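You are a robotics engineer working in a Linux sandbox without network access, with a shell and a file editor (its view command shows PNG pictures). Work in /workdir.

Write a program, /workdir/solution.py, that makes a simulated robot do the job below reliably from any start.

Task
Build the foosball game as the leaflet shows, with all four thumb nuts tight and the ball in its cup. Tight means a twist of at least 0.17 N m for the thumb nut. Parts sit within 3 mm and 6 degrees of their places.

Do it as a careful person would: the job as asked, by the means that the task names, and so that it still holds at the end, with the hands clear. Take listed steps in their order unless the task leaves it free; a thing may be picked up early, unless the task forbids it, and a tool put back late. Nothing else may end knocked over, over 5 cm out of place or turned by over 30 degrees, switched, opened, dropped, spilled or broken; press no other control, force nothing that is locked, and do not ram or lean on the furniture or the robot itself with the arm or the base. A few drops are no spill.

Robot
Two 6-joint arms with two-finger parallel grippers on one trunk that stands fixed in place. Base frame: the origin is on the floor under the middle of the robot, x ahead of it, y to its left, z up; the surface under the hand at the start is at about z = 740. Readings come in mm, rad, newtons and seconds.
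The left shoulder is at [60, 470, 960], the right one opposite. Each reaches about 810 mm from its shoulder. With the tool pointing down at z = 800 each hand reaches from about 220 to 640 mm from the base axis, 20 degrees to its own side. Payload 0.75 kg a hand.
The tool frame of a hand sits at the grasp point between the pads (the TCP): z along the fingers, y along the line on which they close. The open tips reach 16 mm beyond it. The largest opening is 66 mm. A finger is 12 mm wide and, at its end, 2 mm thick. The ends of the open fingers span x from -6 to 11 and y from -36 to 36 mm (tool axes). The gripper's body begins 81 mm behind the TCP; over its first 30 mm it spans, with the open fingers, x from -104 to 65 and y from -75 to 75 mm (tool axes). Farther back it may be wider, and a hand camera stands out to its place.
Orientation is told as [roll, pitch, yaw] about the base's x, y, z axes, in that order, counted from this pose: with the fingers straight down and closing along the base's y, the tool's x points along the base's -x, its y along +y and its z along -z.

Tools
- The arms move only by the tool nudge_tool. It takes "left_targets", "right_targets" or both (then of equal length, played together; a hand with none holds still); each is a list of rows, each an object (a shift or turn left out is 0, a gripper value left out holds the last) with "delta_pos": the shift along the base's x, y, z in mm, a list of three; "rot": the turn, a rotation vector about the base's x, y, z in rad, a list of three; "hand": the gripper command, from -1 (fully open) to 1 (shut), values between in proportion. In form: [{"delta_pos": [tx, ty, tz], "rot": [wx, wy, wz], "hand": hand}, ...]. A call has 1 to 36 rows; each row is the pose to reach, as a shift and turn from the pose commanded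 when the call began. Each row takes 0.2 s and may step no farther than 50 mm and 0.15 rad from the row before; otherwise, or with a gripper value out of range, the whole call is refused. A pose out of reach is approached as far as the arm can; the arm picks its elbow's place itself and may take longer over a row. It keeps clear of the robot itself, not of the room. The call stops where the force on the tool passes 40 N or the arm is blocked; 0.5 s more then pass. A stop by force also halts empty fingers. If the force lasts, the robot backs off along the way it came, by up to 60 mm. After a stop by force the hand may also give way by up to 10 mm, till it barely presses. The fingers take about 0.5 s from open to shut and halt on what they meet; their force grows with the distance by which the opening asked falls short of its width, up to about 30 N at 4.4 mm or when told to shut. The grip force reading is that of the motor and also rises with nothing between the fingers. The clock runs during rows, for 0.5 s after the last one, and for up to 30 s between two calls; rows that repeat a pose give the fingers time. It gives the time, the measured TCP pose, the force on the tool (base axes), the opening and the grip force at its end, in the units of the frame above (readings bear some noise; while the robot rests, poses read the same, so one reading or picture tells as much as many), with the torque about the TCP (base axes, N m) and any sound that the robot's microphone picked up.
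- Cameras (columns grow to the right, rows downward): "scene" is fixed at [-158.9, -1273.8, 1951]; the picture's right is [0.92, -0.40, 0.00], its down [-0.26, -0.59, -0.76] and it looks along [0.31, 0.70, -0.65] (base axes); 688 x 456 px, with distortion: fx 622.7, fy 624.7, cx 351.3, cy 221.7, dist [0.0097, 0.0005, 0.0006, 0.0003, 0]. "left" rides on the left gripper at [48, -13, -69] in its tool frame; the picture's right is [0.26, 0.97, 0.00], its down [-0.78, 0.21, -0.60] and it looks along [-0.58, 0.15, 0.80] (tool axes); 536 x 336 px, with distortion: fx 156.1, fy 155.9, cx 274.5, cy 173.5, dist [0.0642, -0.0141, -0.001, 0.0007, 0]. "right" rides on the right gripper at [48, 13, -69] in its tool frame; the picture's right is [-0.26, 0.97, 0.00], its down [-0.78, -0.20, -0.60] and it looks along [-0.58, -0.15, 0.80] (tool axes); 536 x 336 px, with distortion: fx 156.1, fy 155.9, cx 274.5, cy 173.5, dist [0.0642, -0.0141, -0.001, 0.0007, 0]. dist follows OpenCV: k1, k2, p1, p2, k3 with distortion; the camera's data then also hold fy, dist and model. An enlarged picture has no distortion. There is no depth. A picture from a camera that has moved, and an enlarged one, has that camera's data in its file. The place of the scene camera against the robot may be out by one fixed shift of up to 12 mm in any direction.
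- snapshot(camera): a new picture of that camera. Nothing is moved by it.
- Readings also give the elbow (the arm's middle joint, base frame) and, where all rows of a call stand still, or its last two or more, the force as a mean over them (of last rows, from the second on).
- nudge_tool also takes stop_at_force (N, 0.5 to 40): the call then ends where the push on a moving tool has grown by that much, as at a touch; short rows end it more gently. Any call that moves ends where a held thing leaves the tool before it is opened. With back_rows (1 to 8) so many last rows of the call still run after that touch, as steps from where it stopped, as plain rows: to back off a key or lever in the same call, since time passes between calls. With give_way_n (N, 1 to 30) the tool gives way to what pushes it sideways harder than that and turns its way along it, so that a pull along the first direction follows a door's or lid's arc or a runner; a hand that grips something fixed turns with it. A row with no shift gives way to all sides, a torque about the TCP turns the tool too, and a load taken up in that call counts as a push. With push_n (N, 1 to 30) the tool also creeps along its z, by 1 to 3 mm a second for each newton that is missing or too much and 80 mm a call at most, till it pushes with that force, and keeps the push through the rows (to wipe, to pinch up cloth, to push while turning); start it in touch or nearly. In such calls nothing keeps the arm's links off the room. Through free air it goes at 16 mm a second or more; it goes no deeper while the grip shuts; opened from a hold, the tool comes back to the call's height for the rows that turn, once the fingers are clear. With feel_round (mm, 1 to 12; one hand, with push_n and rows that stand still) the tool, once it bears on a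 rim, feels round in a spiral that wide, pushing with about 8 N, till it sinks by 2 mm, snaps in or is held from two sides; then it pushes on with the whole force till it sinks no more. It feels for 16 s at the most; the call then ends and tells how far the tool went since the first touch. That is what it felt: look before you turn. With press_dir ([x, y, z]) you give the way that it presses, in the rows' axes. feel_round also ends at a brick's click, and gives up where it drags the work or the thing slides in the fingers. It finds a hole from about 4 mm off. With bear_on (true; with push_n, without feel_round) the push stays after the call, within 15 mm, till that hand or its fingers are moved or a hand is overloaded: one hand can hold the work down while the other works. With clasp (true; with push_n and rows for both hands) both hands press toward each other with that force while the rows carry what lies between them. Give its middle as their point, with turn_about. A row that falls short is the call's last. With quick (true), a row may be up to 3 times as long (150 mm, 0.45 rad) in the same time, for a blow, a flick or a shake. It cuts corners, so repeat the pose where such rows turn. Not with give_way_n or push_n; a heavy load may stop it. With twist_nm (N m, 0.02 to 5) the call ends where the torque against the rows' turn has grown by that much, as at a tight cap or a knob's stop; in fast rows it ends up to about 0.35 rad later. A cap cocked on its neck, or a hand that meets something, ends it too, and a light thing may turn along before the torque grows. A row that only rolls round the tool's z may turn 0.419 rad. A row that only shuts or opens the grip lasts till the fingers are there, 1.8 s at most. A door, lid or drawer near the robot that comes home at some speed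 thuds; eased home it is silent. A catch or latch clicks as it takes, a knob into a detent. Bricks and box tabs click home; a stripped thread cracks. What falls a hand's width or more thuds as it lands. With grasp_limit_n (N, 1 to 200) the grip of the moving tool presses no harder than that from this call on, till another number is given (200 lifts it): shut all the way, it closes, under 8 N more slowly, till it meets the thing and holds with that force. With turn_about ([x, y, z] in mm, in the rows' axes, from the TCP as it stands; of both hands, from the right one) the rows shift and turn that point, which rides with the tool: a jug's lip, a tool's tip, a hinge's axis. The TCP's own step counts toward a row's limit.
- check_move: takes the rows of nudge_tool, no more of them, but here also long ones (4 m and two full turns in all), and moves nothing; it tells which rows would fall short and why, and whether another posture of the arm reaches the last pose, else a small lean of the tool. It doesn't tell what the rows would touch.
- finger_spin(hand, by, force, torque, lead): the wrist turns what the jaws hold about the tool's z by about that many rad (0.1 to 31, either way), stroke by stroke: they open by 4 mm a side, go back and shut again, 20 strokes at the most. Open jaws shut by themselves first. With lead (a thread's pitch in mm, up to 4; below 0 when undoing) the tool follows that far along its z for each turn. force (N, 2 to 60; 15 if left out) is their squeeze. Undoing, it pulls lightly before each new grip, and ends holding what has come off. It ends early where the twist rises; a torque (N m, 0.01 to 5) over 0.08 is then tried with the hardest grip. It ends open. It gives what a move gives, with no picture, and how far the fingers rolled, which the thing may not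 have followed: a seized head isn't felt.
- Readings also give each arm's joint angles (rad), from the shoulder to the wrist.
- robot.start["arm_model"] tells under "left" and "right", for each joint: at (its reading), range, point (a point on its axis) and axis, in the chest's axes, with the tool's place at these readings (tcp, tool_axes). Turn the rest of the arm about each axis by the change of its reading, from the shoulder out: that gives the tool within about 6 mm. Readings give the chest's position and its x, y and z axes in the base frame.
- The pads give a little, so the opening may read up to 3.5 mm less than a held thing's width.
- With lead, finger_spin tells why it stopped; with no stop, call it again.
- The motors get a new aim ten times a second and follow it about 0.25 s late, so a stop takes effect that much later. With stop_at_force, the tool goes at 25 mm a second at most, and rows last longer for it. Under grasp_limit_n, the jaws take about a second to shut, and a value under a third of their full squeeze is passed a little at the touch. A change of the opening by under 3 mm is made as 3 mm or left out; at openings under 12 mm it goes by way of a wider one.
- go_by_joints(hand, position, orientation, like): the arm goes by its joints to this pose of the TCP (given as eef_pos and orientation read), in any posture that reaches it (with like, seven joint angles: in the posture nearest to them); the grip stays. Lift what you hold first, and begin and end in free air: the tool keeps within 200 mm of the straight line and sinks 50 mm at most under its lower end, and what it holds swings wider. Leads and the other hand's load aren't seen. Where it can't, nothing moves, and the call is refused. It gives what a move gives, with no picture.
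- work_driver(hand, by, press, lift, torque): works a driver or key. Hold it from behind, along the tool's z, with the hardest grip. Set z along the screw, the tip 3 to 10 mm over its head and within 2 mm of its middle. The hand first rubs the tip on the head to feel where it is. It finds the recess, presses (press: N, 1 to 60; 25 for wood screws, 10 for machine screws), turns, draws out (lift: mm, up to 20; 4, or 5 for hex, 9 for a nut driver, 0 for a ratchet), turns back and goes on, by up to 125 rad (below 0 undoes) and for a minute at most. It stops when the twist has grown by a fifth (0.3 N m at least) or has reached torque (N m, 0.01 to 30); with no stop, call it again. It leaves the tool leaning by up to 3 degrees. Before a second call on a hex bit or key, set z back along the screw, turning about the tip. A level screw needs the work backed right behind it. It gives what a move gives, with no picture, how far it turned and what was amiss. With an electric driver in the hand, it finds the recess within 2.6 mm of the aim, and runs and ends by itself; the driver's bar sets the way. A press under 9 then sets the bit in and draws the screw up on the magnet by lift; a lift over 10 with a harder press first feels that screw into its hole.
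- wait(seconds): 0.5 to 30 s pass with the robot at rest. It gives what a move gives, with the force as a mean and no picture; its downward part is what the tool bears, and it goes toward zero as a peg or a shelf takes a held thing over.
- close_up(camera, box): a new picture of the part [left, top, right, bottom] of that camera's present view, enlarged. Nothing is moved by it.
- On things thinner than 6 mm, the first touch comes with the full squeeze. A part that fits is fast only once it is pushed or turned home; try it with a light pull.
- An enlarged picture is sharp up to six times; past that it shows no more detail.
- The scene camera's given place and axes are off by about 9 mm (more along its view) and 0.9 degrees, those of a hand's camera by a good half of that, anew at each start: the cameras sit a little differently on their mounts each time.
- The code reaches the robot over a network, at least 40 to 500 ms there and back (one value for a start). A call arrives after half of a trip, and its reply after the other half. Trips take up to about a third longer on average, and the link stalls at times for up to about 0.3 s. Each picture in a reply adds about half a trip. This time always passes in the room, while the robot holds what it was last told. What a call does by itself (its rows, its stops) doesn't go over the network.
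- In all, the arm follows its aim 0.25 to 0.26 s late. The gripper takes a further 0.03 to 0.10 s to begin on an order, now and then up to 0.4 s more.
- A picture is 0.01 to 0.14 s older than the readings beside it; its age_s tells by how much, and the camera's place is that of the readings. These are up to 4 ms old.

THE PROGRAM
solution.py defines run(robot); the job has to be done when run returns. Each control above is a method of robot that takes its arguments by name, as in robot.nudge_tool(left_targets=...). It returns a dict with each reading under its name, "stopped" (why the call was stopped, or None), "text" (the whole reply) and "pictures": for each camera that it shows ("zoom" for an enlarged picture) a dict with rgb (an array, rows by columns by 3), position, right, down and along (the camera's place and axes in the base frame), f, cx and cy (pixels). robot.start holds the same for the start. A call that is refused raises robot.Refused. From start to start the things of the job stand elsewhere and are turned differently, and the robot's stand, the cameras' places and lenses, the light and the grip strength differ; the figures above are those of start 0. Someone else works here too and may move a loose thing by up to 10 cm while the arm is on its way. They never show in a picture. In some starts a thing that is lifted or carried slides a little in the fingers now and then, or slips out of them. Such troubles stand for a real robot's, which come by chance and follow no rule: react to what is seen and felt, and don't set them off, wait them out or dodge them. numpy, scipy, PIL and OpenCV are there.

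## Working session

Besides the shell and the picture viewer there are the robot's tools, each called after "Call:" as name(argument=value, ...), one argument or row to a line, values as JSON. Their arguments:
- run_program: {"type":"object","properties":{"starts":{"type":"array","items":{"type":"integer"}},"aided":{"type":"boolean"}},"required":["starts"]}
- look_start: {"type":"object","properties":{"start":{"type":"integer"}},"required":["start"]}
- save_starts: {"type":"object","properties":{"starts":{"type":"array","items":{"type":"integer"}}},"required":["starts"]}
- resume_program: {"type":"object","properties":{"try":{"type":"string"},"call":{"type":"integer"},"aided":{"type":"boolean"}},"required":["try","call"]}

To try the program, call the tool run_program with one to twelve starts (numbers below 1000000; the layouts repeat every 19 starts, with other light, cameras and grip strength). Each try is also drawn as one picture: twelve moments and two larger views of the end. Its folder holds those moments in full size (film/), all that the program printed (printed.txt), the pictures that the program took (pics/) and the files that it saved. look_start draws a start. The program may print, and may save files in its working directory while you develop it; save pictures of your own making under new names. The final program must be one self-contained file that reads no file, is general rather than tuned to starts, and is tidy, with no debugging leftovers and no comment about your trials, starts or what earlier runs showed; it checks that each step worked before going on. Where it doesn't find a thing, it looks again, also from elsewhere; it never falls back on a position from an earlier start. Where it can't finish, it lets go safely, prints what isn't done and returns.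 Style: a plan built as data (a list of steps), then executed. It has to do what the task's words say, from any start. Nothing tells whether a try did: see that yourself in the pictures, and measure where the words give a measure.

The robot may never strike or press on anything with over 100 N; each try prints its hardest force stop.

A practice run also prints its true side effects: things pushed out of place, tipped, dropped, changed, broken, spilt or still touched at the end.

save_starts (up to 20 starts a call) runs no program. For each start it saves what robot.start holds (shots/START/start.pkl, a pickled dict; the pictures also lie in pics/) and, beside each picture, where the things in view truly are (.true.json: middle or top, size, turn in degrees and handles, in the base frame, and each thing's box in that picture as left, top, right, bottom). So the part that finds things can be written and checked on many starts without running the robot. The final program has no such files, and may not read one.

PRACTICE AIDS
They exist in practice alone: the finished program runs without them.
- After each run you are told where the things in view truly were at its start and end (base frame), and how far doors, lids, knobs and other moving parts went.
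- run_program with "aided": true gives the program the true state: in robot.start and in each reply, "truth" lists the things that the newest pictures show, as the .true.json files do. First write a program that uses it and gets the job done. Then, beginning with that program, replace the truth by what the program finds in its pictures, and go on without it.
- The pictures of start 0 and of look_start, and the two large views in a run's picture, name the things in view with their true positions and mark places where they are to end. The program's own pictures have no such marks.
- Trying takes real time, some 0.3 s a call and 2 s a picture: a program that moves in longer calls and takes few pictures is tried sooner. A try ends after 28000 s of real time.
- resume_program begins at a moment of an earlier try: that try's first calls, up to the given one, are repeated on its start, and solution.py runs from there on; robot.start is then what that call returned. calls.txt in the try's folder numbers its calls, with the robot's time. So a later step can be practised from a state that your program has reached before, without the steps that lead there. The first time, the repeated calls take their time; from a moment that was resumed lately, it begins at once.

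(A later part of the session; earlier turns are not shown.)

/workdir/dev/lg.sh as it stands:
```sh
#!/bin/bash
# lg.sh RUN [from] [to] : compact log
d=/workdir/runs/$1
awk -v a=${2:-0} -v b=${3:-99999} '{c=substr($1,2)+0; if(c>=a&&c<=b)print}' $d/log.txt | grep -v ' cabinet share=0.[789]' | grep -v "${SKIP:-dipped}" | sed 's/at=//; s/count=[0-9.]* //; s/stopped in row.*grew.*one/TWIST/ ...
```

```bash
cd /workdir; cat src/n_hands.py
```

```text
# ---------------------------------------------------------------- taking, seating and screwing

HOVER = 45.0
STROKE, TIGHT, PRYING, NUT_FLATS = 2.8, 0.29, 0.235, 21.3


class Load:
    """A thing in a hand; `hold` is its pose in the tool's frame."""

    def __init__(self, arm, thing, width):
        self.arm, self.thing, self.width = arm, thing, width
        self.hold, self.opening = inverse(arm.tool) @ thing.pose, OPEN

    @property
    def held(self):
        return bool(-4.5 < self.arm.opening - self.width < 2.5 and self.arm.opening > 1.5)

    def ends(self, poses, costs, relief):
        """The best of these poses for the thing as it sits in the fingers."""
        return Ends(self.arm, Grasps([inverse(self.hold)], [self.width], [0]), poses, costs, relief, steepest=STEEPEST_RIGHTING)

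    def feasible(self, place, grasp, relief):
        """A pose that was planned for this grasp, or as like it as the hand can make it now that the thing sits otherwise."""
        corners, askew = self.thing.kind.shape.corners, place @ grasp @ self.hold
        poses = np.array([pose(place[:3, 3], between(place, askew, share)[:3, :3]) for share in (0, 0.3, 0.6, 1)])
        poses[:, 2, 3] += apply(place, corners)[:, 2].min() - carried(poses, corners)[..., 2].min(1)
        ends = self.ends(poses, 4.0 * np.arange(len(poses)), relief)
        return ends.pose[0] if ends.possible[0] else poses[-1]


class Belief:
    """How far a held thing may truly be from where it seems to be: shifts along its x and y, and a turn."""

    def __init__(self):
        self.errors = np.random.default_rng(0).standard_t(4, (2500, 3)) * (0.5, 0.5, 0.25 * DEG)
        self.weights = np.ones(len(self.errors))

    def chances(self, offsets, gate):
        return np.prod([0.5 - 0.5 * np.tanh(excess / 0.4) for excess in gate.excesses(offsets[:, None] + self.errors)], axis=0)

    def best(self, gate):
        offsets = np.vstack([np.zeros(3), -self.errors[:300]])
        return offsets[np.argmax(self.chances(offsets, gate) @ self.weights - 2 * np.abs(offsets) @ (1, 1, 100))]

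    def rule_out(self, offsets, gate):
        self.weights *= np.prod(1 - 0.65 * self.chances(np.array(offsets), gate), axis=0)
        self.weights /= self.weights.mean()


def round_about(point, size):
    """The corners of a flat box round a point."""
    return point + block((-size, -size, -0.3 * size), (size, size, 0.3 * size))


def offset_of(place):
    return np.r_[place[:2, 3], math.atan2(place[1, 0], place[0, 0])]


class Hands(Scout):
    """The things that the hands can do."""

    def __init__(self, robot):
        super().__init__(robot)
        self.load = None

    def close_looks(self, arm, ahead, sizes):
        """A near view of what lies `ahead` of the fingers, and a wider one."""
        return [arm.look(round_about(apply(arm.tool, EZ * ahead), size)) for size in sizes]

    def close_in(self, arm, tool, opening, slack):
        """Slides the open fingers to a pose along their length and shuts them."""
        way = tool[:3, 2]
        arm.grip(opening)
        arm.glide(shifted(tool, -way * 22), 12)
        for _ in range(3):
            arm.dip(shifted(tool, -way * 15), way)
            miss = apply(inverse(tool), apply(arm.tool, PAD)) - PAD + EZ * 15
            record("close in", None, miss=miss)
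            if abs(miss[1]) < slack and abs(miss[0]) < 1.5:
                break
        arm.sink(15 - miss[2], way, 4)
        arm.grip(0)

    def shut_higher(self, arm, opening, widest):
        """Takes a new grip a little higher while the fingers have got hold of something wider than expected."""
        for _ in range(3):
            if arm.opening > widest:
                arm.grip(opening)
                arm.dip(shifted(arm.tool, EZ * 2.5))
                arm.grip(0)

    def let_go(self, arm, opening, underneath=False):
        """Opens the fingers and draws them back; if one is underneath the thing, they first go out level."""
        arm.relax()
        arm.grip(opening)
        self.load = None
        if underneath:
            arm.glide(arm.within_reach(shifted(arm.tool, EZ * 2 - 15 * unit(arm.tool[:3, 2] * (1, 1, 0)))), 3)
        arm.glide(arm.within_reach(arm.tool @ pose(-EZ * 32)), 8)

    # Taking.

    def hover(self, leg):
        """Looks at a thing from two places just before the grasp; tells whether it lies as the leg was planned for."""
        arm, thing, tool, relief = leg.arm, leg.thing, leg.tool, self.table.relief()
        before = roomiest(arm, [tool @ pose(-EZ * (HOVER + more)) for more in (0, 15, 30, 45)], relief)
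        self.go(arm, beside(arm, before, 32, relief), opening=OPEN)
        views = [arm.look(round_about(apply(tool, EZ * 10), 50))]
        self.go(arm, before)
        views += [arm.look(round_about(apply(tool, EZ * 10), size)) for size in (45, 160)[:1 + (thing.kind.shape.reach > 40)]]
        doubt = arm.doubt(thing.pose[:3, 3]) + loose_doubt(thing.kind, thing.pose, 5, 2.5, views[1].eye)
        if not self.refit(views, thing, doubt, 0.27):
            raise Trouble(f"the {thing.kind.name} is not as it was")
        return turns_from(thing.pose, leg.start) < 8 * DEG and norm((thing.pose - leg.start)[:3, 3]) < 7

    def take(self, leg):
        arm, thing = leg.arm, leg.thing
        self.close_in(arm, leg.tool, leg.openings[0], (leg.openings[0] - leg.width) / 6)
        if thing.middle[2] > TABLE + RAIL_TOP:
            self.shut_higher(arm, leg.openings[0], leg.width)
        thing.pose = thing.pose @ leg.taking
        self.load, grasped = Load(arm, thing, leg.width), arm.tool
        record("shut", None, opening=arm.opening, miss=difference(arm.tool, thing.pose @ leg.grasp))
        if not self.load.held:
            raise Trouble(f"the fingers did not get the {thing.kind.name}")
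        self.lift()
        record("lifted", None, rise=arm.tool[2, 3] - grasped[2, 3])
        if arm.tool[2, 3] < grasped[2, 3] + 18:
            arm.glide(grasped, 6, free=False)
            self.let_go(arm, leg.openings[0])
            raise Trouble(f"the {thing.kind.name} does not come free")
        self.sight_load(self.close_looks(arm, 12, (35, 160)), 3.0)

    def lift(self):
        """Lifts the held thing a little, and draws it out from under a rod or rail."""
        arm, thing, table = self.load.arm, self.load.thing, self.table
        bulk = apply(arm.tool, np.vstack([opened(arm.opening), apply(self.load.hold, thing.kind.skin)])) + EZ * 10
        if thing.kind.shape.reach < 70 and Relief([other.body for other in table.seated.values()]).gap(bulk, 2) < 0:
            shifts = np.array([spin[:3, 0] * distance for distance in range(6, 66, 6) for spin in spins(12)])
            for shift in shifts[table.relief(thing).gap(bulk + shifts[:, None], 4) > 0][:1]:
                arm.glide(arm.within_reach(shifted(arm.tool, 1.2 * shift + EZ * 10)), 6)
        arm.glide(arm.within_reach(shifted(arm.tool, EZ * 28)), 6)

    def sight_load(self, views, slide):
        """Sees how the thing sits in the fingers; it has likely slid by about `slide`, but may have gone farther.

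        A held ball shows little of its outline and needs no fine aim, so only a good match counts for it.
        """
        load = self.load
        thing, tool, best = load.thing, load.arm.tool, 0.56 * (load.thing.kind is BALL and load.held)
        before, turns = tool @ load.hold, np.array([0.7, 2 if thing.kind.shape.reach > 30 else 0.7, 0.5])
        for size in (slide, 7.0) * load.held:
            thing.pose = before
            doubt = spread(turns * size, np.array([1, 0.4, 1]) * size, tool, apply(tool, PAD) - before[:3, 3])
            share = self.refit(views, thing, doubt)
            if share > best + 0.08 and thing.spans(apply(tool, PAD - 4 * EZ), 5):
                best, load.hold = share, inverse(tool) @ thing.pose
            if best > 0.62:
                break
        thing.pose = tool @ load.hold
        if not best:
            raise Trouble(f"the {thing.kind.name} does not sit in the fingers as it should")

    # Putting down.

    def set_down(self, place, grasp, opening):
        """Puts the held thing down in a free spot, also if it is hard to make out in the fingers."""
        load, table = self.load, self.table
        arm, local = load.arm, inverse(table.cabinet.pose) @ place
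        tool = load.feasible(place, grasp, table.relief(load.thing)) @ inverse(load.hold)
        self.go(arm, arm.within_reach(shifted(tool, EZ * 22)), load)
        with contextlib.suppress(Trouble):
            if place[2, 3] > TABLE + WALL_TOP:
                place = self.sight_both(1.5) @ local
            else:
                self.sight_load(self.close_looks(arm, 12, (35, 160)), 1.5)
        place = load.feasible(place, grasp, table.relief(load.thing))
        arm.glide(shifted(place @ inverse(load.hold), EZ * 13), 8)
        arm.dip(shifted(place @ inverse(load.hold), EZ * 5))
        underneath = abs(arm.tool[2, 1]) > 0.65
        arm.sink((arm.tool @ load.hold)[2, 3] - place[2, 3] + (5 if underneath else 2))
        record("down", None, at=arm.tool @ load.hold, place=place, opening=opening)
        load.thing.pose = load.thing.kind.settled(place)[1]
        self.let_go(arm, opening, underneath)

    def sight_both(self, slide=0.8):
        """The cabinet's pose and the held thing's, both from the same pictures."""
        arm = self.load.arm
        views = self.close_looks(arm, 16, (38, 160))
        self.sight_load(views, slide)
        return self.sight_cabinet(arm, views)

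    def insert(self, step, end):
        """Brings the held thing over its seat, turned about like `end`, down through its gates, and lets it go."""
        load, table = self.load, self.table
        arm, kind = load.arm, load.thing.kind
        top = max(kind.gates[0].level, 3.0)
        for rise, freedom in ((34 if kind is BALL else 20, math.pi), (10, 35 * DEG)):
            poses, costs = seatings(kind, table.cabinet.pose @ step.release, TUMBLES if kind is BALL else kind.rolls)
            turns = turns_from(poses, end)
            ends = load.ends(poses, np.where(turns <= freedom, costs + turns, np.inf), table.relief(load.thing))
            if not ends.possible[0]:
                raise Trouble(f"the {kind.name} can't be seated as it is held")
            end, target = ends.pose[0], inverse(table.cabinet.pose) @ ends.pose[0]
            over = shifted(end, EZ * (top + rise)) @ inverse(load.hold)
            if rise > 10:
                self.go(arm, arm.within_reach(over), load)
            else:
                above = shifted(over, EZ * max(arm.tool[2, 3] - over[2, 3], 0))
                arm.follow(arm.line(arm.tool, above, 6) + arm.line(above, over, 6))
            cabinet = self.sight_both(2.0)
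        seat, roll, belief = levelled(target), inverse(levelled(target)) @ target, Belief()
        if step.screwed:
            standing = self.stand_nut(cabinet, shifted(target, -EZ * step.above))
            arm.glide(shifted(cabinet @ seat, EZ * (top + 10)) @ inverse(load.hold), 8)
            cabinet = self.sight_both()
            sight = standing[:3, :3] @ (arm.mount[:3, 3] - apply(load.hold, NUT.shape.high * EZ))
            seat = shifted(seat, sight / sight[2] * np.clip((standing @ load.hold)[2, 3] - RAIL_TOP, -2.5, 2.5))
            record("sounded", None, height=(standing @ load.hold)[2, 3] - RAIL_TOP)
        for gate in kind.gates:
            cabinet = self.pass_gate(cabinet, seat, roll, gate, belief)
        self.lower(cabinet @ seat, 0.0 if kind is BALL else -2.0)
        self.let_go(arm, ends.opening[0])

    def stand_nut(self, cabinet, seat):
        """Stands the held nut on the rail beside its seat; gives the tool's pose then, in the cabinet's frame.

        Its true height is known there, and that tells how far off it appears along the line of sight.
        """
        arm = self.load.arm
        tool = max((cabinet @ shifted(seat, EX * 30 * side) @ inverse(self.load.hold) for side in SIDES), key=arm.room)
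        arm.glide(shifted(tool, EZ * 19), 8)
        arm.dip(shifted(tool, EZ * 3))
        arm.sink(arm.tool[2, 3] - tool[2, 3] + 5)
        standing = inverse(self.sight_cabinet(arm, self.close_looks(arm, 16, (38, 160)))) @ arm.tool
        arm.glide(shifted(tool, EZ * 19), 8)
        return standing

    def lower(self, seat, height):
        """Sinks the held thing toward a height over its seat, as long as it follows."""
        arm = self.load.arm
        while True:
            left = (inverse(seat) @ arm.tool @ self.load.hold)[2, 3] - height
            if left < 0.3:
                return
            before = arm.tool[2, 3]
            arm.sink(min(left, 12), step=3)
            if left <= 12 or before - arm.tool[2, 3] < 6:
                return

    def pass_gate(self, cabinet, seat, roll, gate, belief):
        """Tries the likeliest aims in turn until the held thing sinks through a gate."""
        load = self.load
        arm, nut, stops = load.arm, load.thing.kind is NUT, []

        def now():
            return inverse(cabinet @ seat) @ arm.tool @ load.hold

        self.lower(cabinet @ seat, gate.level + 10)
        for _ in range(28):
            aim = belief.best(gate)
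            for _ in range(5):
                arm.dip(cabinet @ seat @ flat_pose(*aim[:2], gate.level + 2.5, aim[2]) @ roll @ inverse(load.hold))
                tried = offset_of(now())
                record("dip", None, aim=aim, tried=tried, height=now()[2, 3] - gate.level)
                chance, best = belief.chances(np.array([tried, aim]), gate) @ belief.weights
                if chance > 0.55 * best:
                    break
            if max(gate.excesses(tried - aim)) > 2.7:
                break
            bias = np.clip(np.median(stops) - 0.3, -0.5, 1.0) if nut and stops else 0.0
            for wanted in gate.depths:
                arm.sink(now()[2, 3] - gate.level + wanted + 2.9)
                record("peck", None, height=now()[2, 3] - gate.level, offset=offset_of(now()))
                cabinet = self.sight_both()
                depth, seen = gate.depth(now()), offset_of(now())
                record("seen", None, height=-depth, offset=seen)
                if max(gate.excesses(seen)) < 0.25:
                    wanted = min(wanted, 4.5)
                if depth < wanted + bias or max(gate.misses(seen)) > (1.1 * depth if nut else 5):
                    break
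            else:
                return cabinet
            stops.append(depth)
            belief.rule_out([(tried + seen) / 2, seen], gate)
        raise Trouble(f"the {load.thing.kind.name} would not go in")

    def is_seated(self, step, thing, arm=None):
        """Looks from two sides whether a thing sits where it should; first from where `arm` let it go."""
        table, kind = self.table, thing.kind
        seat = table.cabinet.pose @ (step.release if step.screwed else step.seat)
        thing.pose = min(seat @ kind.twins, key=lambda twin: turns_from(twin, thing.pose))
        local = inverse(table.cabinet.pose) @ thing.pose
        ends = np.outer((-1, 1), EX * min(kind.shape.high[0], 80))
        slants = [thing.pose[:3, :3] @ (x, y, -1) for y in (-0.8, 0.8, -0.5, 0.5) for x in (0, -0.4, 0.4)]
        sightings = []
        for _ in range(2):
            if arm and not sightings:
                arm.grip(OPEN)
                views = self.close_looks(arm, 45, (45, 160))
            else:
                arm = self.face(apply(thing.pose, ends + kind.shape.high * EZ), 190, directions=slants, blockers=table.bodies(thing))
                if not arm:
                    break
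                views = [arm.look(thing.corners(25)), arm.look(table.cabinet.corners())]
            sightings.append((views, self.sight_cabinet(arm, views)))
            slants.sort(key=lambda slant: unit(slant) @ unit(thing.middle - views[0].eye))
        if not sightings:
            raise Trouble(f"no camera can be turned on the {kind.name}")
        views = [view for sighting in sightings for view in self.anchored(*sighting)]
        thing.pose = wanted = table.cabinet.pose @ local
        shows = self.refit(views, thing, spread(2, 2.5) + kind.sway(wanted))
        miss = (apply(thing.pose, ends) - apply(wanted, ends)) @ wanted[:3, :3]
        miss[:, 2] -= np.clip(miss[:, 2], -step.above * step.screwed, 0)
        record("seated", None, miss=miss.round(1).tolist())
        if not shows or (np.abs(miss) > kind.play).any():
            return False
        table.loose.remove(thing)
        table.seated[step] = thing
        return True

    # Screwing.

    def grip_nut(self, arm, step, nut):
        """Centres the open fingers round a nut on its stud and shuts them; tells its height over its seat."""
        views = self.close_looks(arm, arm.tool[2, 3] - nut.pose[2, 3] - 8, (30, 120))
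        cabinet = self.sight_cabinet(arm, views)
        nut.pose = cabinet @ shifted(step.seat, EZ * (nut.pose[2, 3] - TABLE - RAIL_TOP))
        shows = self.refit(views, nut, spread(0.5, (0.7, 0.7, 1.2)))
        x, y, height = apply(inverse(cabinet @ step.seat), nut.pose[:3, 3])
        if not shows or math.hypot(x, y) > 2.5:
            self.table.loose.append(self.table.seated.pop(step))
            raise Trouble("the nut is not on its stud")
        tool = pose(nut.pose[:3, 3] + EZ * NUT_GRIP, swing(arm.tool[:3, 2], -EZ) @ arm.tool[:3, :3])
        nut.pose = self.table.cabinet.pose @ shifted(step.seat, EZ * height)
        if arm.tool[2, 3] > tool[2, 3] + 10:
            arm.glide(shifted(tool, EZ * 8), 8, opening=38)
        for _ in range(3):
            if norm(arm.tool[:2, 3] - tool[:2, 3]) < 0.8 and abs(arm.tool[2, 3] - tool[2, 3]) < 1.2:
                break
            arm.dip(tool)
        arm.grip(0)
        record("nut", None, height=height, miss=difference(arm.tool, tool), opening=arm.opening)
        if not 18 < arm.opening < 26:
            raise Trouble("the fingers did not get the nut")
        return height

    def tighten(self, step):
        """Turns a nut down stroke by stroke, and then slowly until it takes the twist that counts as tight."""
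        nut, bound = self.table.seated[step], False
        over = pose(nut.pose[:3, 3] + EZ * (NUT_GRIP + 24), DOWN)
        arm = max(self.arms, key=lambda a: min(a.link.longest - norm(a.link.wrist(over) - a.link.shoulder), 25) - 5 * (a in self.parked))
        over = over @ flat_pose(0, 0, 0, wrap(-STROKE - arm.reading_for(over)[5]))
        self.go(arm, arm.within_reach(over), opening=OPEN)
        for _ in range(18):
            height = self.grip_nut(arm, step, nut)
            careful = bound or height < 1.7
            tight = careful and self.wring(arm)
            if not careful:
                bound = bool(arm.roll(STROKE - arm.read[5], 0.4, 0.9, twist_nm=0.14)["stopped"])
                record("stroke", None, stopped=bound, angle=arm.read[5], moment=arm.reply[f"{arm.side}_moment"])
            arm.relax()
            arm.grip(38)
            if tight or bound:
                arm.glide(arm.within_reach(pose(nut.pose[:3, 3] + EZ * (NUT_GRIP + 24), arm.tool[:3, :3])), 8)
            else:
                arm.sink(-5, step=5)
            if tight and height < 2.2:
                nut.pose = self.table.cabinet.pose @ step.seat
                return
            arm.roll(-STROKE - arm.read[5], 0.4)
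        raise Trouble("the nut does not get tight")

    def wring(self, arm):
        """Turns a gripped nut step by step, in smaller ones while it binds; tells whether it got tight.

        With a weak grip the nut's corners pry the fingers open before the full twist shows.
        """
        twists, narrowest = [0.0, 0.0], arm.opening
        while arm.read[5] < STROKE - 0.15 and len(twists) < 60 and arm.opening > NUT_FLATS - 0.7:
            angle = min(0.1 if max(twists[-6:]) > 0.15 else 0.35, STROKE - arm.read[5])
            twists.append(arm.roll(angle, 0.4)[f"{arm.side}_moment"][2])
            narrowest = min(narrowest, arm.opening)
            record("wring", None, twist=twists[-1], opening=arm.opening)
            if sorted(twists[-4:])[-2] > (PRYING if arm.opening > narrowest + 0.55 else TIGHT) or twists[-1] > 1.6 * TIGHT:
                return True
        return False

    # Centring.

    def sight_creep(self, step):
        """How far a seated rod has slid from the middle."""
        table, rod = self.table, self.table.seated[step]
        arm = self.face(rod.corners(), 240)
        if not arm:
            raise Trouble(f"no camera can be turned on the {step.title}")
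        views = [arm.look(rod.corners(20)), arm.look(table.cabinet.corners())]
        views = self.anchored(views, self.sight_cabinet(arm, views))
        rod.pose = seat = table.cabinet.pose @ step.seat
        if not self.refit(views, rod, spread(0.2, (5.5, 0.4, 0.4), seat)):
            raise Trouble(f"the {step.title} does not show in its slots")
        record("creep", None, creep=apply(inverse(seat), rod.pose[:3, 3]))
        return apply(inverse(seat), rod.pose[:3, 3])[0]

    def slide(self, step, distance):
        """Takes hold of a seated rod and slides it along its slots."""
        table, rod = self.table, self.table.seated[step]
        picks = {arm: Ends(arm, grasps_of(rod.kind), rod.pose[None], 0.0, table.relief(rod), margin=8.0) for arm in self.arms}
        leg = min((Leg(arm, rod, pick, pick, True) for arm, pick in picks.items()), key=lambda leg: leg.cost)
        if not np.isfinite(leg.cost):
            raise Trouble(f"no hand reaches the {step.title}")
        arm, places = leg.arm, []
        self.hover(leg)
        self.close_in(arm, leg.tool, leg.openings[0], 1.0)
        for _ in range(12):
            seat = self.sight_cabinet(arm, self.close_looks(arm, 16, (160,))) @ step.seat
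            places.append(apply(inverse(seat) @ arm.tool, PAD)[0])
            left = distance - (places[-1] - places[0])
            record("slid", None, left=left)
            if abs(left) < 0.8:
                break
            arm.sink(np.clip(0.7 * left, -2.5, 2.5), seat[:3, 0], 3)
        self.let_go(arm, leg.openings[0])

    def centre(self, step):
        """Slides a rod back to the middle if it has crept along its slots."""
        for _ in range(3):
            creep = self.sight_creep(step)
            if abs(creep) < 1.7:
                return
            self.slide(step, -creep)
        if abs(self.sight_creep(step)) > 2.2:
            raise Trouble(f"the {step.title} can't be brought to the middle")

    # Towing.

    def grip_pin(self, pin, shift):
        """Takes hold of a stud or pin so that the hand can draw it by this shift."""
        table, choices = self.table, []
        top = table.cabinet.pose @ pose(PINS[pin])
        for arm in self.arms:
            _, tools, costs = Ends(arm, grasps_of(PIN), top @ PIN.twins, 0.0, table.relief()).all
            room = arm.room(pose(shift) @ tools)
            costs = costs + np.maximum(0, 1.5 - room / 12) + 0.3 * (arm in self.parked) + 0.4 * carried(tools, PAD[None])[:, 0, 2]
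            choices += [(cost, arm, tool) for cost, tool in zip(costs, tools)]
        cost, arm, tool = min(choices, key=lambda choice: choice[0], default=(np.inf, None, None))
        if not np.isfinite(cost):
            raise Trouble("no hand can take hold of the cabinet")
        local = inverse(table.cabinet.pose) @ tool
        self.go(arm, arm.within_reach(tool @ pose(-EZ * HOVER)), opening=30)
        cabinet = self.sight_cabinet(arm, self.close_looks(arm, HOVER + 16, (45, 160)), 5)
        self.close_in(arm, cabinet @ local, 17, 2.0)
        self.shut_higher(arm, 17, 8)
        record("pin", None, opening=arm.opening)
        if not 2.5 < arm.opening < 8:
            raise Trouble("the fingers did not get the pin")
        return arm

    def station(self, firm, later):
        """Draws the cabinet, pull by pull, to where the firm needs are met, and the later ones as far as can be."""
        table, arm, held, series = self.table, None, None, []
        for made in range(45):
            series = plan_tow(table, self.arms, firm, later, made, held, series)
            if not series:
                break
            pin, heading, steps = series.pop(0)
            series = [[pin, heading, steps - 2]] * (steps > 2) + series
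            way = turn(EZ * heading * DEG) @ EX * TOW_STEP
            shift = way * min(steps, 2)
            if pin != held or arm.room(shifted(arm.tool, shift)) < 0:
                if arm:
                    self.let_go(arm, 17)
                arm, held = self.grip_pin(pin, way * steps), pin
                level = arm.tool
            before = arm.tool[:3, 3]
            arm.haul(arm.within_reach(pose(np.r_[before[:2], level[2, 3]] + shift, level[:3, :3])))
            gone = arm.tool[:3, 3] - before
            centre, yaw = towed(*station_of(table.cabinet.pose), flat(PINS[pin]), flat(gone))
            table.move_cabinet(flat_pose(centre[0].real, centre[0].imag, TABLE, yaw[0]))
            record("pull", None, pin=pin, shift=shift, gone=gone, opening=arm.opening, to=table.cabinet.pose)
            with contextlib.suppress(Trouble):
                if arm.opening > 2.5:
                    self.sight_cabinet(arm, self.close_looks(arm, 30, (200,)), 6)
                    continue
            self.let_go(arm, 17)
            self.locate_cabinet()
            arm = held = None
        if arm:
            self.let_go(arm, 17)
```

```bash
cd /workdir; python3 dev/show.py 063_start91 579,580,583,584,635,642,643,647
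```

```text
(no output)
```

View /tmp/m.png

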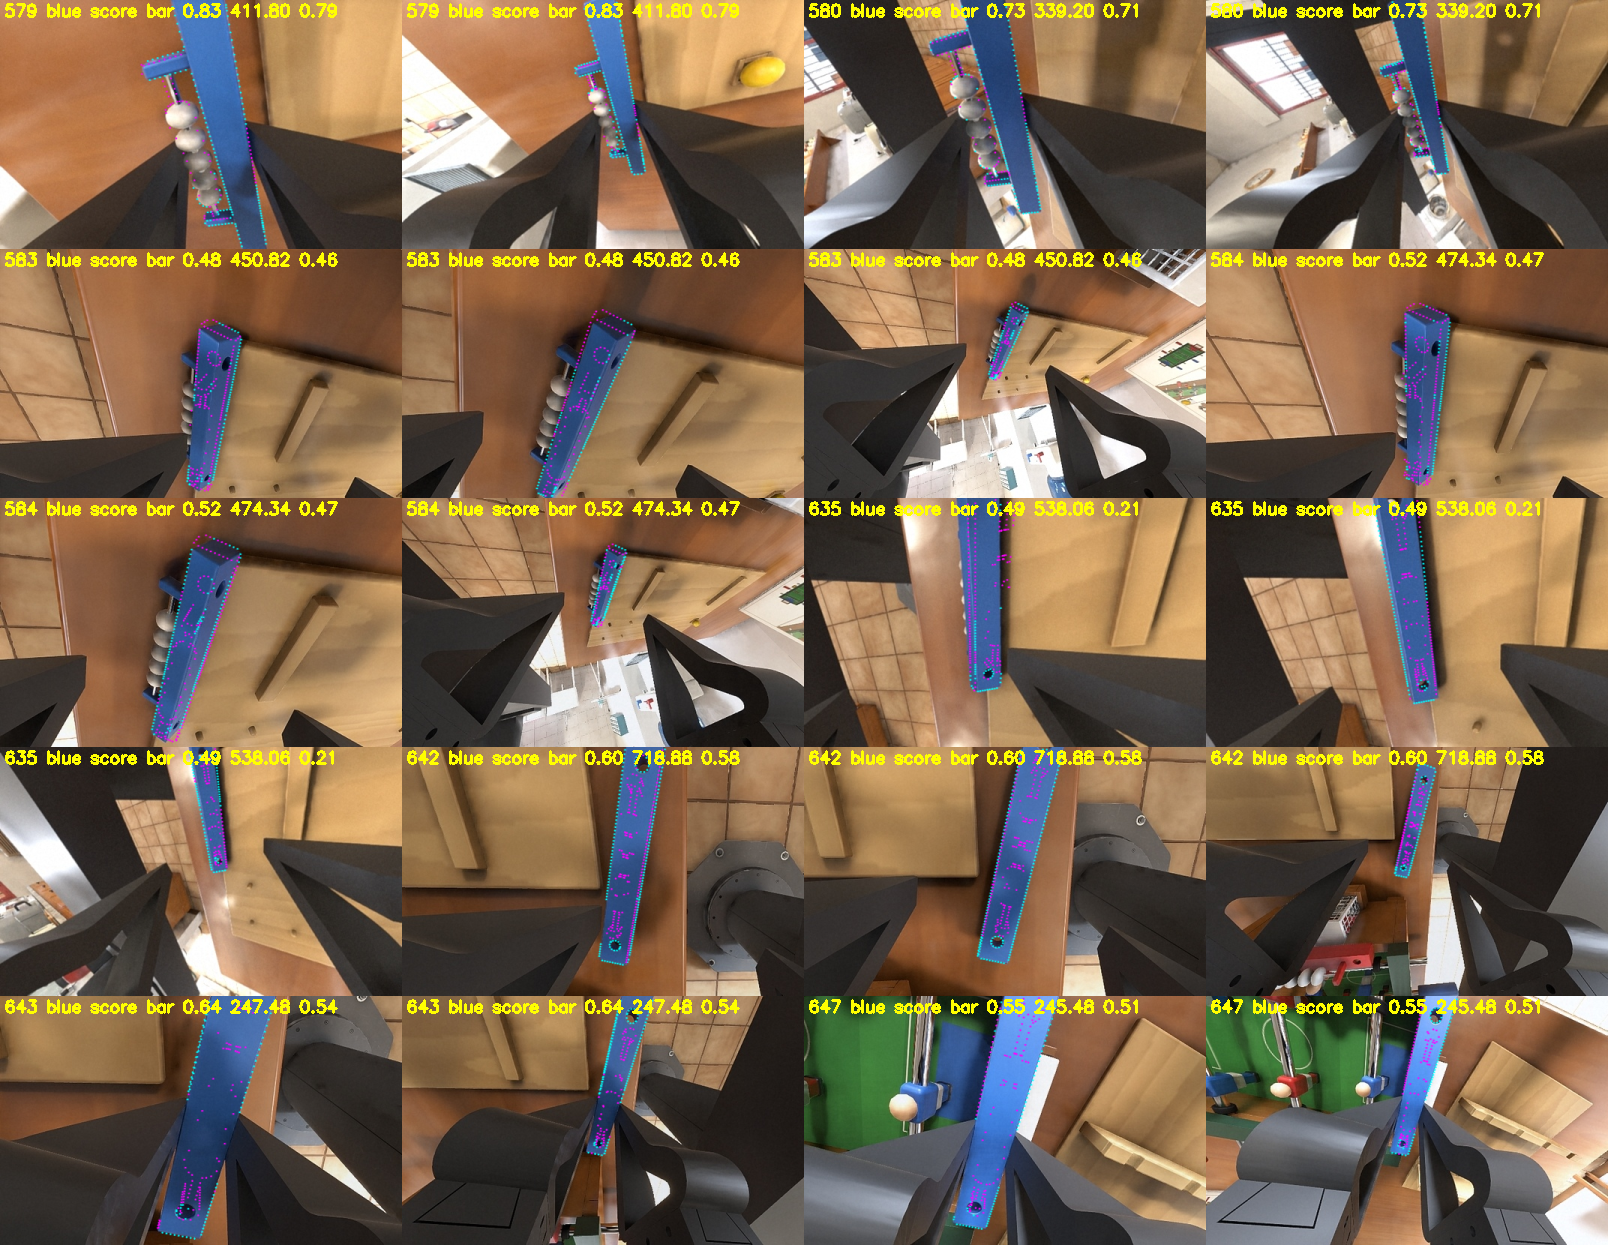

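```bash
cd /workdir; W=230 dev/lg.sh 063_start91 2020 2025 | cut -d' ' -f1,3-; W=230 dev/lg.sh 063_start91 2084 2099 | cut -d' ' -f1,3-; echo; SKIP='aim\|dipped\|reviewed\| cabinet \|sweep\|tile\|nook\|reply' W=210 dev/lg.sh 063_start88 | awk '/CHECKPOINT done=13/{f=1} /CHECKPOINT done=14/{f=0} f' | cut -d' ' -f1,3- | head -40
```

```text
c2021 text said=left hand out of reach, approached as far as the arm can: row 4 (row 4: the arm would meet the robot's body; short by 12.0 mm and 0.017 rad)
c2023 text said=left hand out of reach, approached as far as the arm can: row 3 (row 3: the arm would meet the robot's body; short by 11.0 mm and 0.017 rad)
c2024 trouble text=the left arm was stopped: out of reach
c2090 #604 tile 
c2093 #605 tile 
c2096 #606 tile 
c2097 text said=left hand out of reach, approached as far as the arm can: row 9 (row 9: the arm would meet the robot's body; short by 5.0 mm and 0.07 rad)
c2098 trouble text=the left arm was stopped: out of reach

c1466 CHECKPOINT done=13 cpu=270
c1466 series total=39.86 series=[[6, 90, 3]]
c1472 close in miss=[-0.4 -0.53 0.08]
c1474 pin opening=4.80
c1475 hauled miss=[-0.57 -0.09 0.08 -1.2 -5.93 0.11] strain=[1.71 0. 0. 0. 0. 0. ] opening=4.80
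c1476 hauled miss=[-0.49 0.16 -0.1 0. -4.04 -0.2 ] strain=[ 1.96 0 0.01 0.26 0.12 0.14] opening=4.80
c1477 hauled miss=[-0.06 0.21 0.11 -0.08 0.03 -0.11] strain=[ 2.08 -0.11 0.17 0.54 0.07 0.06] opening=4.80
c1478 hauled miss=[-0.04 0.18 -0.18 -0.65 -5.03 -0.1 ] strain=[ 2.05 -0.15 0.24 0.6 -0.03 0.05] opening=4.80
c1479 hauled miss=[-0.14 -0.02 -0.6 -0.66 -4.87 -0.08] strain=[ 2.33 -0.26 0.43 0.65 -0.17 0.22] opening=4.80
c1479 pull pin=6 shift=[ 0. 30. 0.] gone=[-0.66 25.13 -0.08] opening=4.80 to=(429.2,188.0,740.0|91 t0)
c1480 series total=34.97 series=[]
c1490 #387 kept blue score bar q=0.76 (649.0,-215.2,749.1|91 t4)
c1490 #388 refound blue score bar q=0.81 (647.9,-215.1,749.4|-89 t2)
c1490 leg arm=right cost=7.90 last=False start=(647.1,-243.6,767.2|92 t12) end=(361.5,-77.5,758.0|91 t9)
c1496 #389 blue score bar s=0.68 weakest=0.66 (647.7,-216.6,746.7|-89 t4)
c1499 close in miss=[ 1.98 7.31 -12.48]
c1500 close in miss=[ 0.79 1.76 -4.81]
c1501 text said=right hand out of reach, approached as far as the arm can: row 2 (row 2: joint 2 at its end (1 is at the shoulder); short by 4.0 mm and 0.0 rad)
c1502 trouble text=the right arm was stopped: out of reach
c1504 trouble text=the right arm was stopped: stopped in row 1 (right hand): the force on the tool passed its limit at 40 N (the readings are from after the stop); the commanded pose is now the measured o
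c1506 trouble text=the right arm was stopped: stopped in row 1 (right hand): the force on the tool passed its limit at 40 N (the readings are from after the stop); the commanded pose is now the measured o
c1509 trouble text=the right arm was stopped: stopped in row 1 (right hand): the force on the tool passed its limit at 40 N (the readings are from after the stop); the commanded pose is now the measured o
c1515 series total=34.87 series=[]
c1522 #392 kept blue score bar q=0.77 (647.6,-215.2,749.0|-89 t3)
c1522 #393 refound blue score bar q=0.80 (647.6,-215.2,748.9|91 t3)
c1522 leg arm=right cost=8.16 last=False start=(647.0,-233.3,766.0|93 t19) end=(361.3,-67.1,757.2|91 t18)
c1528 #394 blue score bar s=0.79 weakest=0.77 (648.1,-216.1,748.6|91 t2)
c1531 close in miss=[-1.36 -0.31 0.22]
c1533 shut opening=15.20 miss=[ 0.31 0.27 -0.09 0.36 -0.68 1.19]
c1534 lifted rise=27.78
c1536 #395 blue score bar s=0.79 weakest=0.76 (649.4,-216.1,776.5|91 t3)
c1539 #396 blue score bar s=0.84 weakest=0.82 (358.4,-50.6,763.8|91 t1)
c1542 down (359.7,-49.8,739.8|91 t0) place=(361.0,-49.0,740.0|91 t0) opening=27.00
c1549 #397 kept blue score bar q=0.74 (360.8,-49.6,741.9|92 t2)
c1549 #398 refound blue score bar q=0.77 (360.8,-49.6,741.9|92 t2)
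c1549 leg arm=left cost=0.51 last=True start=(359.9,-34.8,756.8|-88 t2) end=(441.4,329.6,837.0|-179 t0)
c1555 #399 blue score bar s=0.80 weakest=0.73 (359.7,-47.9,739.8|91 t0)
c1558 close in miss=[-0.67 -0.15 3.21]
c1560 shut opening=14.80 miss=[-0.07 0.19 -0.24 0.94 1. 2.39]
c1561 lifted rise=29.98
```

```bash
cd /workdir; sed -n 1,96p src/h_arm.py; sed -n 125,330p src/h_arm.py
```

```text
# ---------------------------------------------------------------- an arm with its camera

OPEN = 66.0
MIRROR = np.diag([1.0, -1.0, 1.0, 1.0])
DEAD_BAND = np.array([0.12, 0.15, 0.13, 0.17, 0.22, 0.16]) * DEG
DROOP, DRAG = 1.5 * DEG, 0.9 * DEG
ROW_SHIFT, ROW_TURN, CALL_ROWS = 48.0, 0.145, 36
DIP, BASE_GIVE, ASTRAY = 7.0, 14.0, 6 * DEG
WORKING_POSTURE = np.array([0.0, -0.5, 1.0, 0.0, 1.1, 0.0])
ERROR_SIZES = np.r_[[0.3 * DEG] * 3, [1.5] * 3, [2 * DEG] * 6, [1.0 * DEG] * 3, [0.8 * DEG] * 3, [6.0, 6.0, 9.0]]


class Trouble(Exception):
    """Something did not go as planned; the step may be tried again."""


class Arm:
    """Moves one hand in true coordinates.

    The readings are off by `errors`: a twist of the base, six joint offsets, the give of
    three joints under weight, and a twist of the camera on its mount.
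    """

    def __init__(self, robot, side):
        self.robot, self.side, self.sign = robot, side, 1 if side == "left" else -1
        self.link = Linkage(robot.start["arm_model"][side], robot.start["chest position"])
        self.lens = {key: value for key, value in robot.start["pictures"][side].items() if key != "rgb"}
        self.blank = View(robot.start["pictures"][side])
        self.errors, self.error_doubt = np.zeros(len(ERROR_SIZES)), np.diag(ERROR_SIZES ** 2)
        self.slack, self.bias, self.tint = np.zeros(6), np.zeros(6), np.zeros(3)
        self.note(robot.start)
        self.aim = self.halt()
        self.given_mount = inverse(self.link.tool(self.read)) @ self.blank.pose

    def note(self, reply):
        side = self.side
        tool = pose(reply[f"{side}_eef_pos"], Rotation.from_euler("xyz", reply[f"{side}_orientation"]).as_matrix() @ DOWN)
        self.read = self.link.angles(tool) + self.slack
        self.opening, self.reply, self.just_read = float(reply[f"{side}_opening"]), reply, True
        return reply

    # From readings to true poses and back.

    @property
    def base(self):
        shoulder = pose(self.link.shoulder)
        return moved(shoulder, self.errors[:6]) @ inverse(shoulder)

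    @property
    def mount(self):
        return moved(self.given_mount, self.errors[15:])

    def offsets(self, read):
        give = np.zeros(6)
        give[[1, 2, 4]] = self.errors[12:15] * self.link.sag(read)[[1, 2, 4]]
        return self.errors[6:12] + give

    def tool_at(self, read):
        return self.base @ self.link.tool(read + self.offsets(read))

    @property
    def tool(self):
        return self.tool_at(self.read)

    def reading_for(self, tool):
        angles = self.link.angles(inverse(self.base) @ tool)
        return angles - self.offsets(angles - self.errors[6:12])

    def levers(self, read, point):
        """The twist that each error gives to something at this point that rides on the camera."""
        tool, axes, points = self.link.chain(read + self.offsets(read))
        base, tool = self.base, self.base @ tool

        def hinges(directions, through):
            return np.vstack([directions.T, np.cross(directions, point - through).T])

        def slides(directions):
            return np.vstack([np.zeros((3, 3)), directions.T])

        joints = hinges(axes @ base[:3, :3].T, apply(base, points))
        return np.hstack([hinges(np.eye(3), self.link.shoulder), slides(np.eye(3)), joints,
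                          (joints * self.link.sag(read))[:, [1, 2, 4]],
                          hinges(tool[:3, :3].T, (tool @ self.mount)[:3, 3]), slides(tool[:3, :3].T)])

    def doubt(self, point):
        """How far off something at this point may appear in the camera."""
        levers = self.levers(self.read, point)
        return levers @ self.error_doubt @ levers.T + spread(0.3, 1.2, about=self.tool[:3, 3] - point)

    # Pictures.

    def fingers(self, shape=FINGER_SHADOW):
        return [(shape, flip @ pose(EY * self.opening / 2)) for flip in (np.eye(4), MIRROR)]

    # Moves.

    def lead(self, read, way):
        """How far the command has to run ahead of joints that move this way."""
        sag = self.link.sag(read)
        return way * (DEAD_BAND + DRAG * np.abs(sag)) - DROOP * sag + self.bias

    def halt(self):
        """What the robot commands at the start and after a stop: the pose it is in, with its weight made up for."""
        return self.read - DROOP * self.link.sag(self.read)

    def take_command(self):
        """Tells the robot outright to hold the hand where it is; rows only tell it shifts from what it commands."""
        self.aim, side = self.link.bounded(self.halt()), self.side
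        tool = self.link.tool(self.aim)
        with contextlib.suppress(self.robot.Refused):
            self.note(self.robot.go_by_joints(hand=side, position=tool[:3, 3].tolist(), like=self.reply[f"{side}_joint angles"],
                                              orientation=Rotation.from_matrix(tool[:3, :3] @ DOWN).as_euler("xyz").tolist()))

    def learn(self, miss):
        self.bias = np.clip(self.bias - miss, -3 * DEG, 3 * DEG)

    def follow(self, path, opening=None, free=True, **options):
        """Leads the joints through these readings. In free air, what they miss corrects later commands."""
        track = np.vstack([self.read, path])
        ways = np.clip((track[1:] - track[np.maximum(np.arange(len(path)) - 2, 0)]) / (0.04 * DEG), -1, 1)
        self.command([read + self.lead(read, way) for read, way in zip(path, ways)], opening, **options)
        if not free:
            return
        stray = np.abs(self.aim - self.halt()).max()
        record("followed" if stray > 3 * DEG else "tow", None, stray=(self.aim - self.halt()) / DEG * [DEG, DEG, DEG, 1, 1, 1])
        if stray > ASTRAY:
            self.take_command()
            self.bias = np.zeros(6)
            raise Trouble(f"the {self.side} hand did not get where it was sent")
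        self.learn(np.where(np.abs(ways[-1]) == 1, 0.4, 0) * (self.read - path[-1]))

    def rows(self, before, after):
        """Aims from one to another, in steps that are short enough for a row each."""
        step = difference(self.link.tool(after), self.link.tool(before))
        count = math.ceil(max(norm(step[:3]) / ROW_TURN, norm(step[3:]) / ROW_SHIFT))
        if count <= 1:
            return [after]
        marks = np.linspace(before, after, count + 1)
        return [row for pair in zip(marks, marks[1:]) for row in self.rows(*pair)]

    def nudge(self, targets, **options):
        try:
            return self.note(self.robot.nudge_tool(**{f"{self.side}_targets": targets}, **options))
        except self.robot.Refused as refusal:
            raise Trouble(f"a move of the {self.side} arm was refused: {refusal}") from refusal

    def command(self, aims, opening=None, **options):
        aims = [self.link.bounded(aim) for aim in aims]
        rows = [row for pair in zip([self.aim] + aims, aims) for row in self.rows(*pair)]
        for first in range(0, len(rows), CALL_ROWS):
            chunk, origin = rows[first:first + CALL_ROWS], self.link.tool(self.aim)
            steps = [difference(self.link.tool(aim), origin) for aim in chunk]
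            targets = [{"delta_pos": step[3:].tolist(), "rot": step[:3].tolist()} for step in steps]
            if opening is not None:
                targets[0]["hand"] = float(np.clip(1 - 2 * opening / OPEN, -1, 1))
            reply = self.nudge(targets, **options)
            self.aim = chunk[-1].copy()
            if reply["stopped"] or "out of reach" in reply["text"]:
                self.take_command()
                if reply["stopped"] or np.abs(self.aim - chunk[-1]).max() > ASTRAY / 2:
                    raise Trouble(f"the {self.side} arm was stopped: {reply['stopped'] or 'out of reach'}")

    def line(self, start, end, step=40.0):
        """Readings along a straight line between two tool poses."""
        twist = difference(end, start)
        count = int(max(norm(twist[3:]) / step, norm(twist[:3]) / min(0.13, step * 0.01))) + 1
        return list(np.unwrap([self.reading_for(moved(start, twist * k / count)) for k in range(count + 1)], axis=0)[1:])

    def arc(self, start, end):
        """Readings along the way on which all joints turn evenly between two tool poses."""
        a, b = self.reading_for(start), self.reading_for(end)
        marks = [self.link.tool(a + (b - a) * share) for share in np.linspace(0, 1, 9)]
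        steps = np.array([difference(p, q) for p, q in zip(marks[1:], marks)])
        count = int(8 * max(np.linalg.norm(steps[:, :3], axis=1).max() / 0.135,
                            np.linalg.norm(steps[:, 3:], axis=1).max() / 42)) + 1
        return [a + (b - a) * (k + 1) / count for k in range(count)]

    def glide(self, tool, step=40.0, **options):
        self.follow(self.line(self.tool, tool, step), **options)

    def grip(self, opening, **options):
        self.command([self.aim], opening, **options)

    def sweep(self, tool, **options):
        self.follow(self.arc(self.tool, tool), **options)

    def relax(self):
        """Takes the strain out of the joints, so that the hand won't spring when it lets go."""
        self.command([self.read + self.lead(self.read, 0)])

    def slope(self, tool, way):
        """How the readings change for each mm that the hand goes this way from a pose."""
        return wrap(self.reading_for(tool) - self.reading_for(shifted(tool, -5 * way))) / 5

    def dip(self, tool, way=-EZ):
        """Backs off and comes to a pose along `way`, with every joint from the same side each time.

        Friction then repeats itself, so what one dip misses corrects the next.
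        """
        if norm(tool[:3, 3] - self.tool[:3, 3]) > 40 or turns_from(tool, self.tool) > 20 * DEG:
            raise Trouble(f"the {self.side} hand is not near its aim")
        goal, slope = self.line(self.tool, tool)[-1], self.slope(tool, way)
        side = np.where(slope > -0.01 * DEG, 1.0, -1.0)
        slant = side * np.maximum(np.abs(slope), 0.045 * DEG)
        back = DIP + (self.tool[:3, 3] - tool[:3, 3]) @ way
        stages = [(read, -side * (np.abs(slope) > 0.01 * DEG))
                  for read in self.line(self.tool, shifted(self.tool, -way * back), 8) * int(back > 0)]
        stages += [(goal - slant * DIP, -side)] * 2 + [(goal - slant * left, side) for left in (4.5, 2.5, 0.9, 0)]
        self.command([read + self.lead(read, ways) for read, ways in stages])
        record("dipped", None, miss=difference(self.tool, tool), joints=(self.read - goal) / DEG * [DEG, DEG, DEG, 1, 1, 1], side=side.astype(int).tolist(), bias=self.bias / DEG * [DEG, DEG, DEG, 1, 1, 1])
        miss = norm(self.tool[:3, 3] - tool[:3, 3])
        if miss > 17:
            self.relax()
            raise Trouble(f"the {self.side} hand is held up")
        self.learn(np.interp(miss, (1.5, 4, 7, 20), (0.4, 0.75, 0.75, 0.25)) * (self.read - goal))

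    def sink(self, depth, way=-EZ, step=1.7):
        """Goes on after a dip, or with a negative depth comes back, without looking at the readings."""
        origin = self.link.tool(self.aim)
        way = way @ self.base[:3, :3]
        depths = np.linspace(0, depth, math.ceil(abs(depth) / step) + 1)[1:]
        self.command([self.link.angles(shifted(origin, way * d)) for d in depths])

    def haul(self, tool):
        """Drags something along a line in short stages; each makes up for part of what the joints gave before."""
        path = self.line(self.tool, tool, 9)
        strain = np.zeros(6)
        strain[0] = BASE_GIVE * (path[-1] - self.read)[0] / max(norm((tool - self.tool)[:3, 3]), 5)
        for count, read in enumerate(path + [path[-1]] * 3):
            aim = read + self.lead(read, np.clip((read - self.read) / (0.4 * DEG), -1, 1)) + strain
            self.command([(self.aim + aim) / 2, aim])
            record("hauled", None, miss=difference(self.tool, self.tool_at(read)), strain=strain / DEG * [DEG, DEG, DEG, 1, 1, 1], opening=self.opening)
            strain += 0.45 * (read - self.read)
            if count >= len(path) - 1 and norm((tool - self.tool)[:3, 3]) < 5:
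                break

    def roll(self, angle, step, sink=0.0, **options):
        """Turns the wrist alone, in rows of `step`, while the hand sinks a little."""
        origin, count, targets = self.link.tool(self.aim), math.ceil(abs(angle) / step), []
        for share in np.arange(1, count + 1) / count:
            end = shifted(origin @ flat_pose(0, 0, 0, angle * share), -EZ * sink * share)
            change = difference(end, origin)
            targets.append({"delta_pos": change[3:].tolist(), "rot": change[:3].tolist()})
        reply = self.nudge(targets, **options)
        self.aim = self.halt() if reply["stopped"] else self.link.angles(end)
        if "out of reach" in reply["text"]:
            self.take_command()
        return reply

    # Reach.

    def room(self, tools):
        """How well one pose or an array of them can be reached, roughly in mm to spare."""
        return self.link.room(self.link.angles(inverse(self.base) @ tools) - self.offsets(WORKING_POSTURE))

    def within_reach(self, tool, pull=0.0):
        """The pose, drawn toward the shoulder by `pull` and as much more as its reach needs."""
        inward = unit((self.link.shoulder - self.link.wrist(tool)) * [1, 1, 0])
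        while norm(self.link.wrist(shifted(tool, inward * pull)) - self.link.shoulder) > self.link.longest and pull < 400:
            pull += 2
        return shifted(tool, inward * pull)
```

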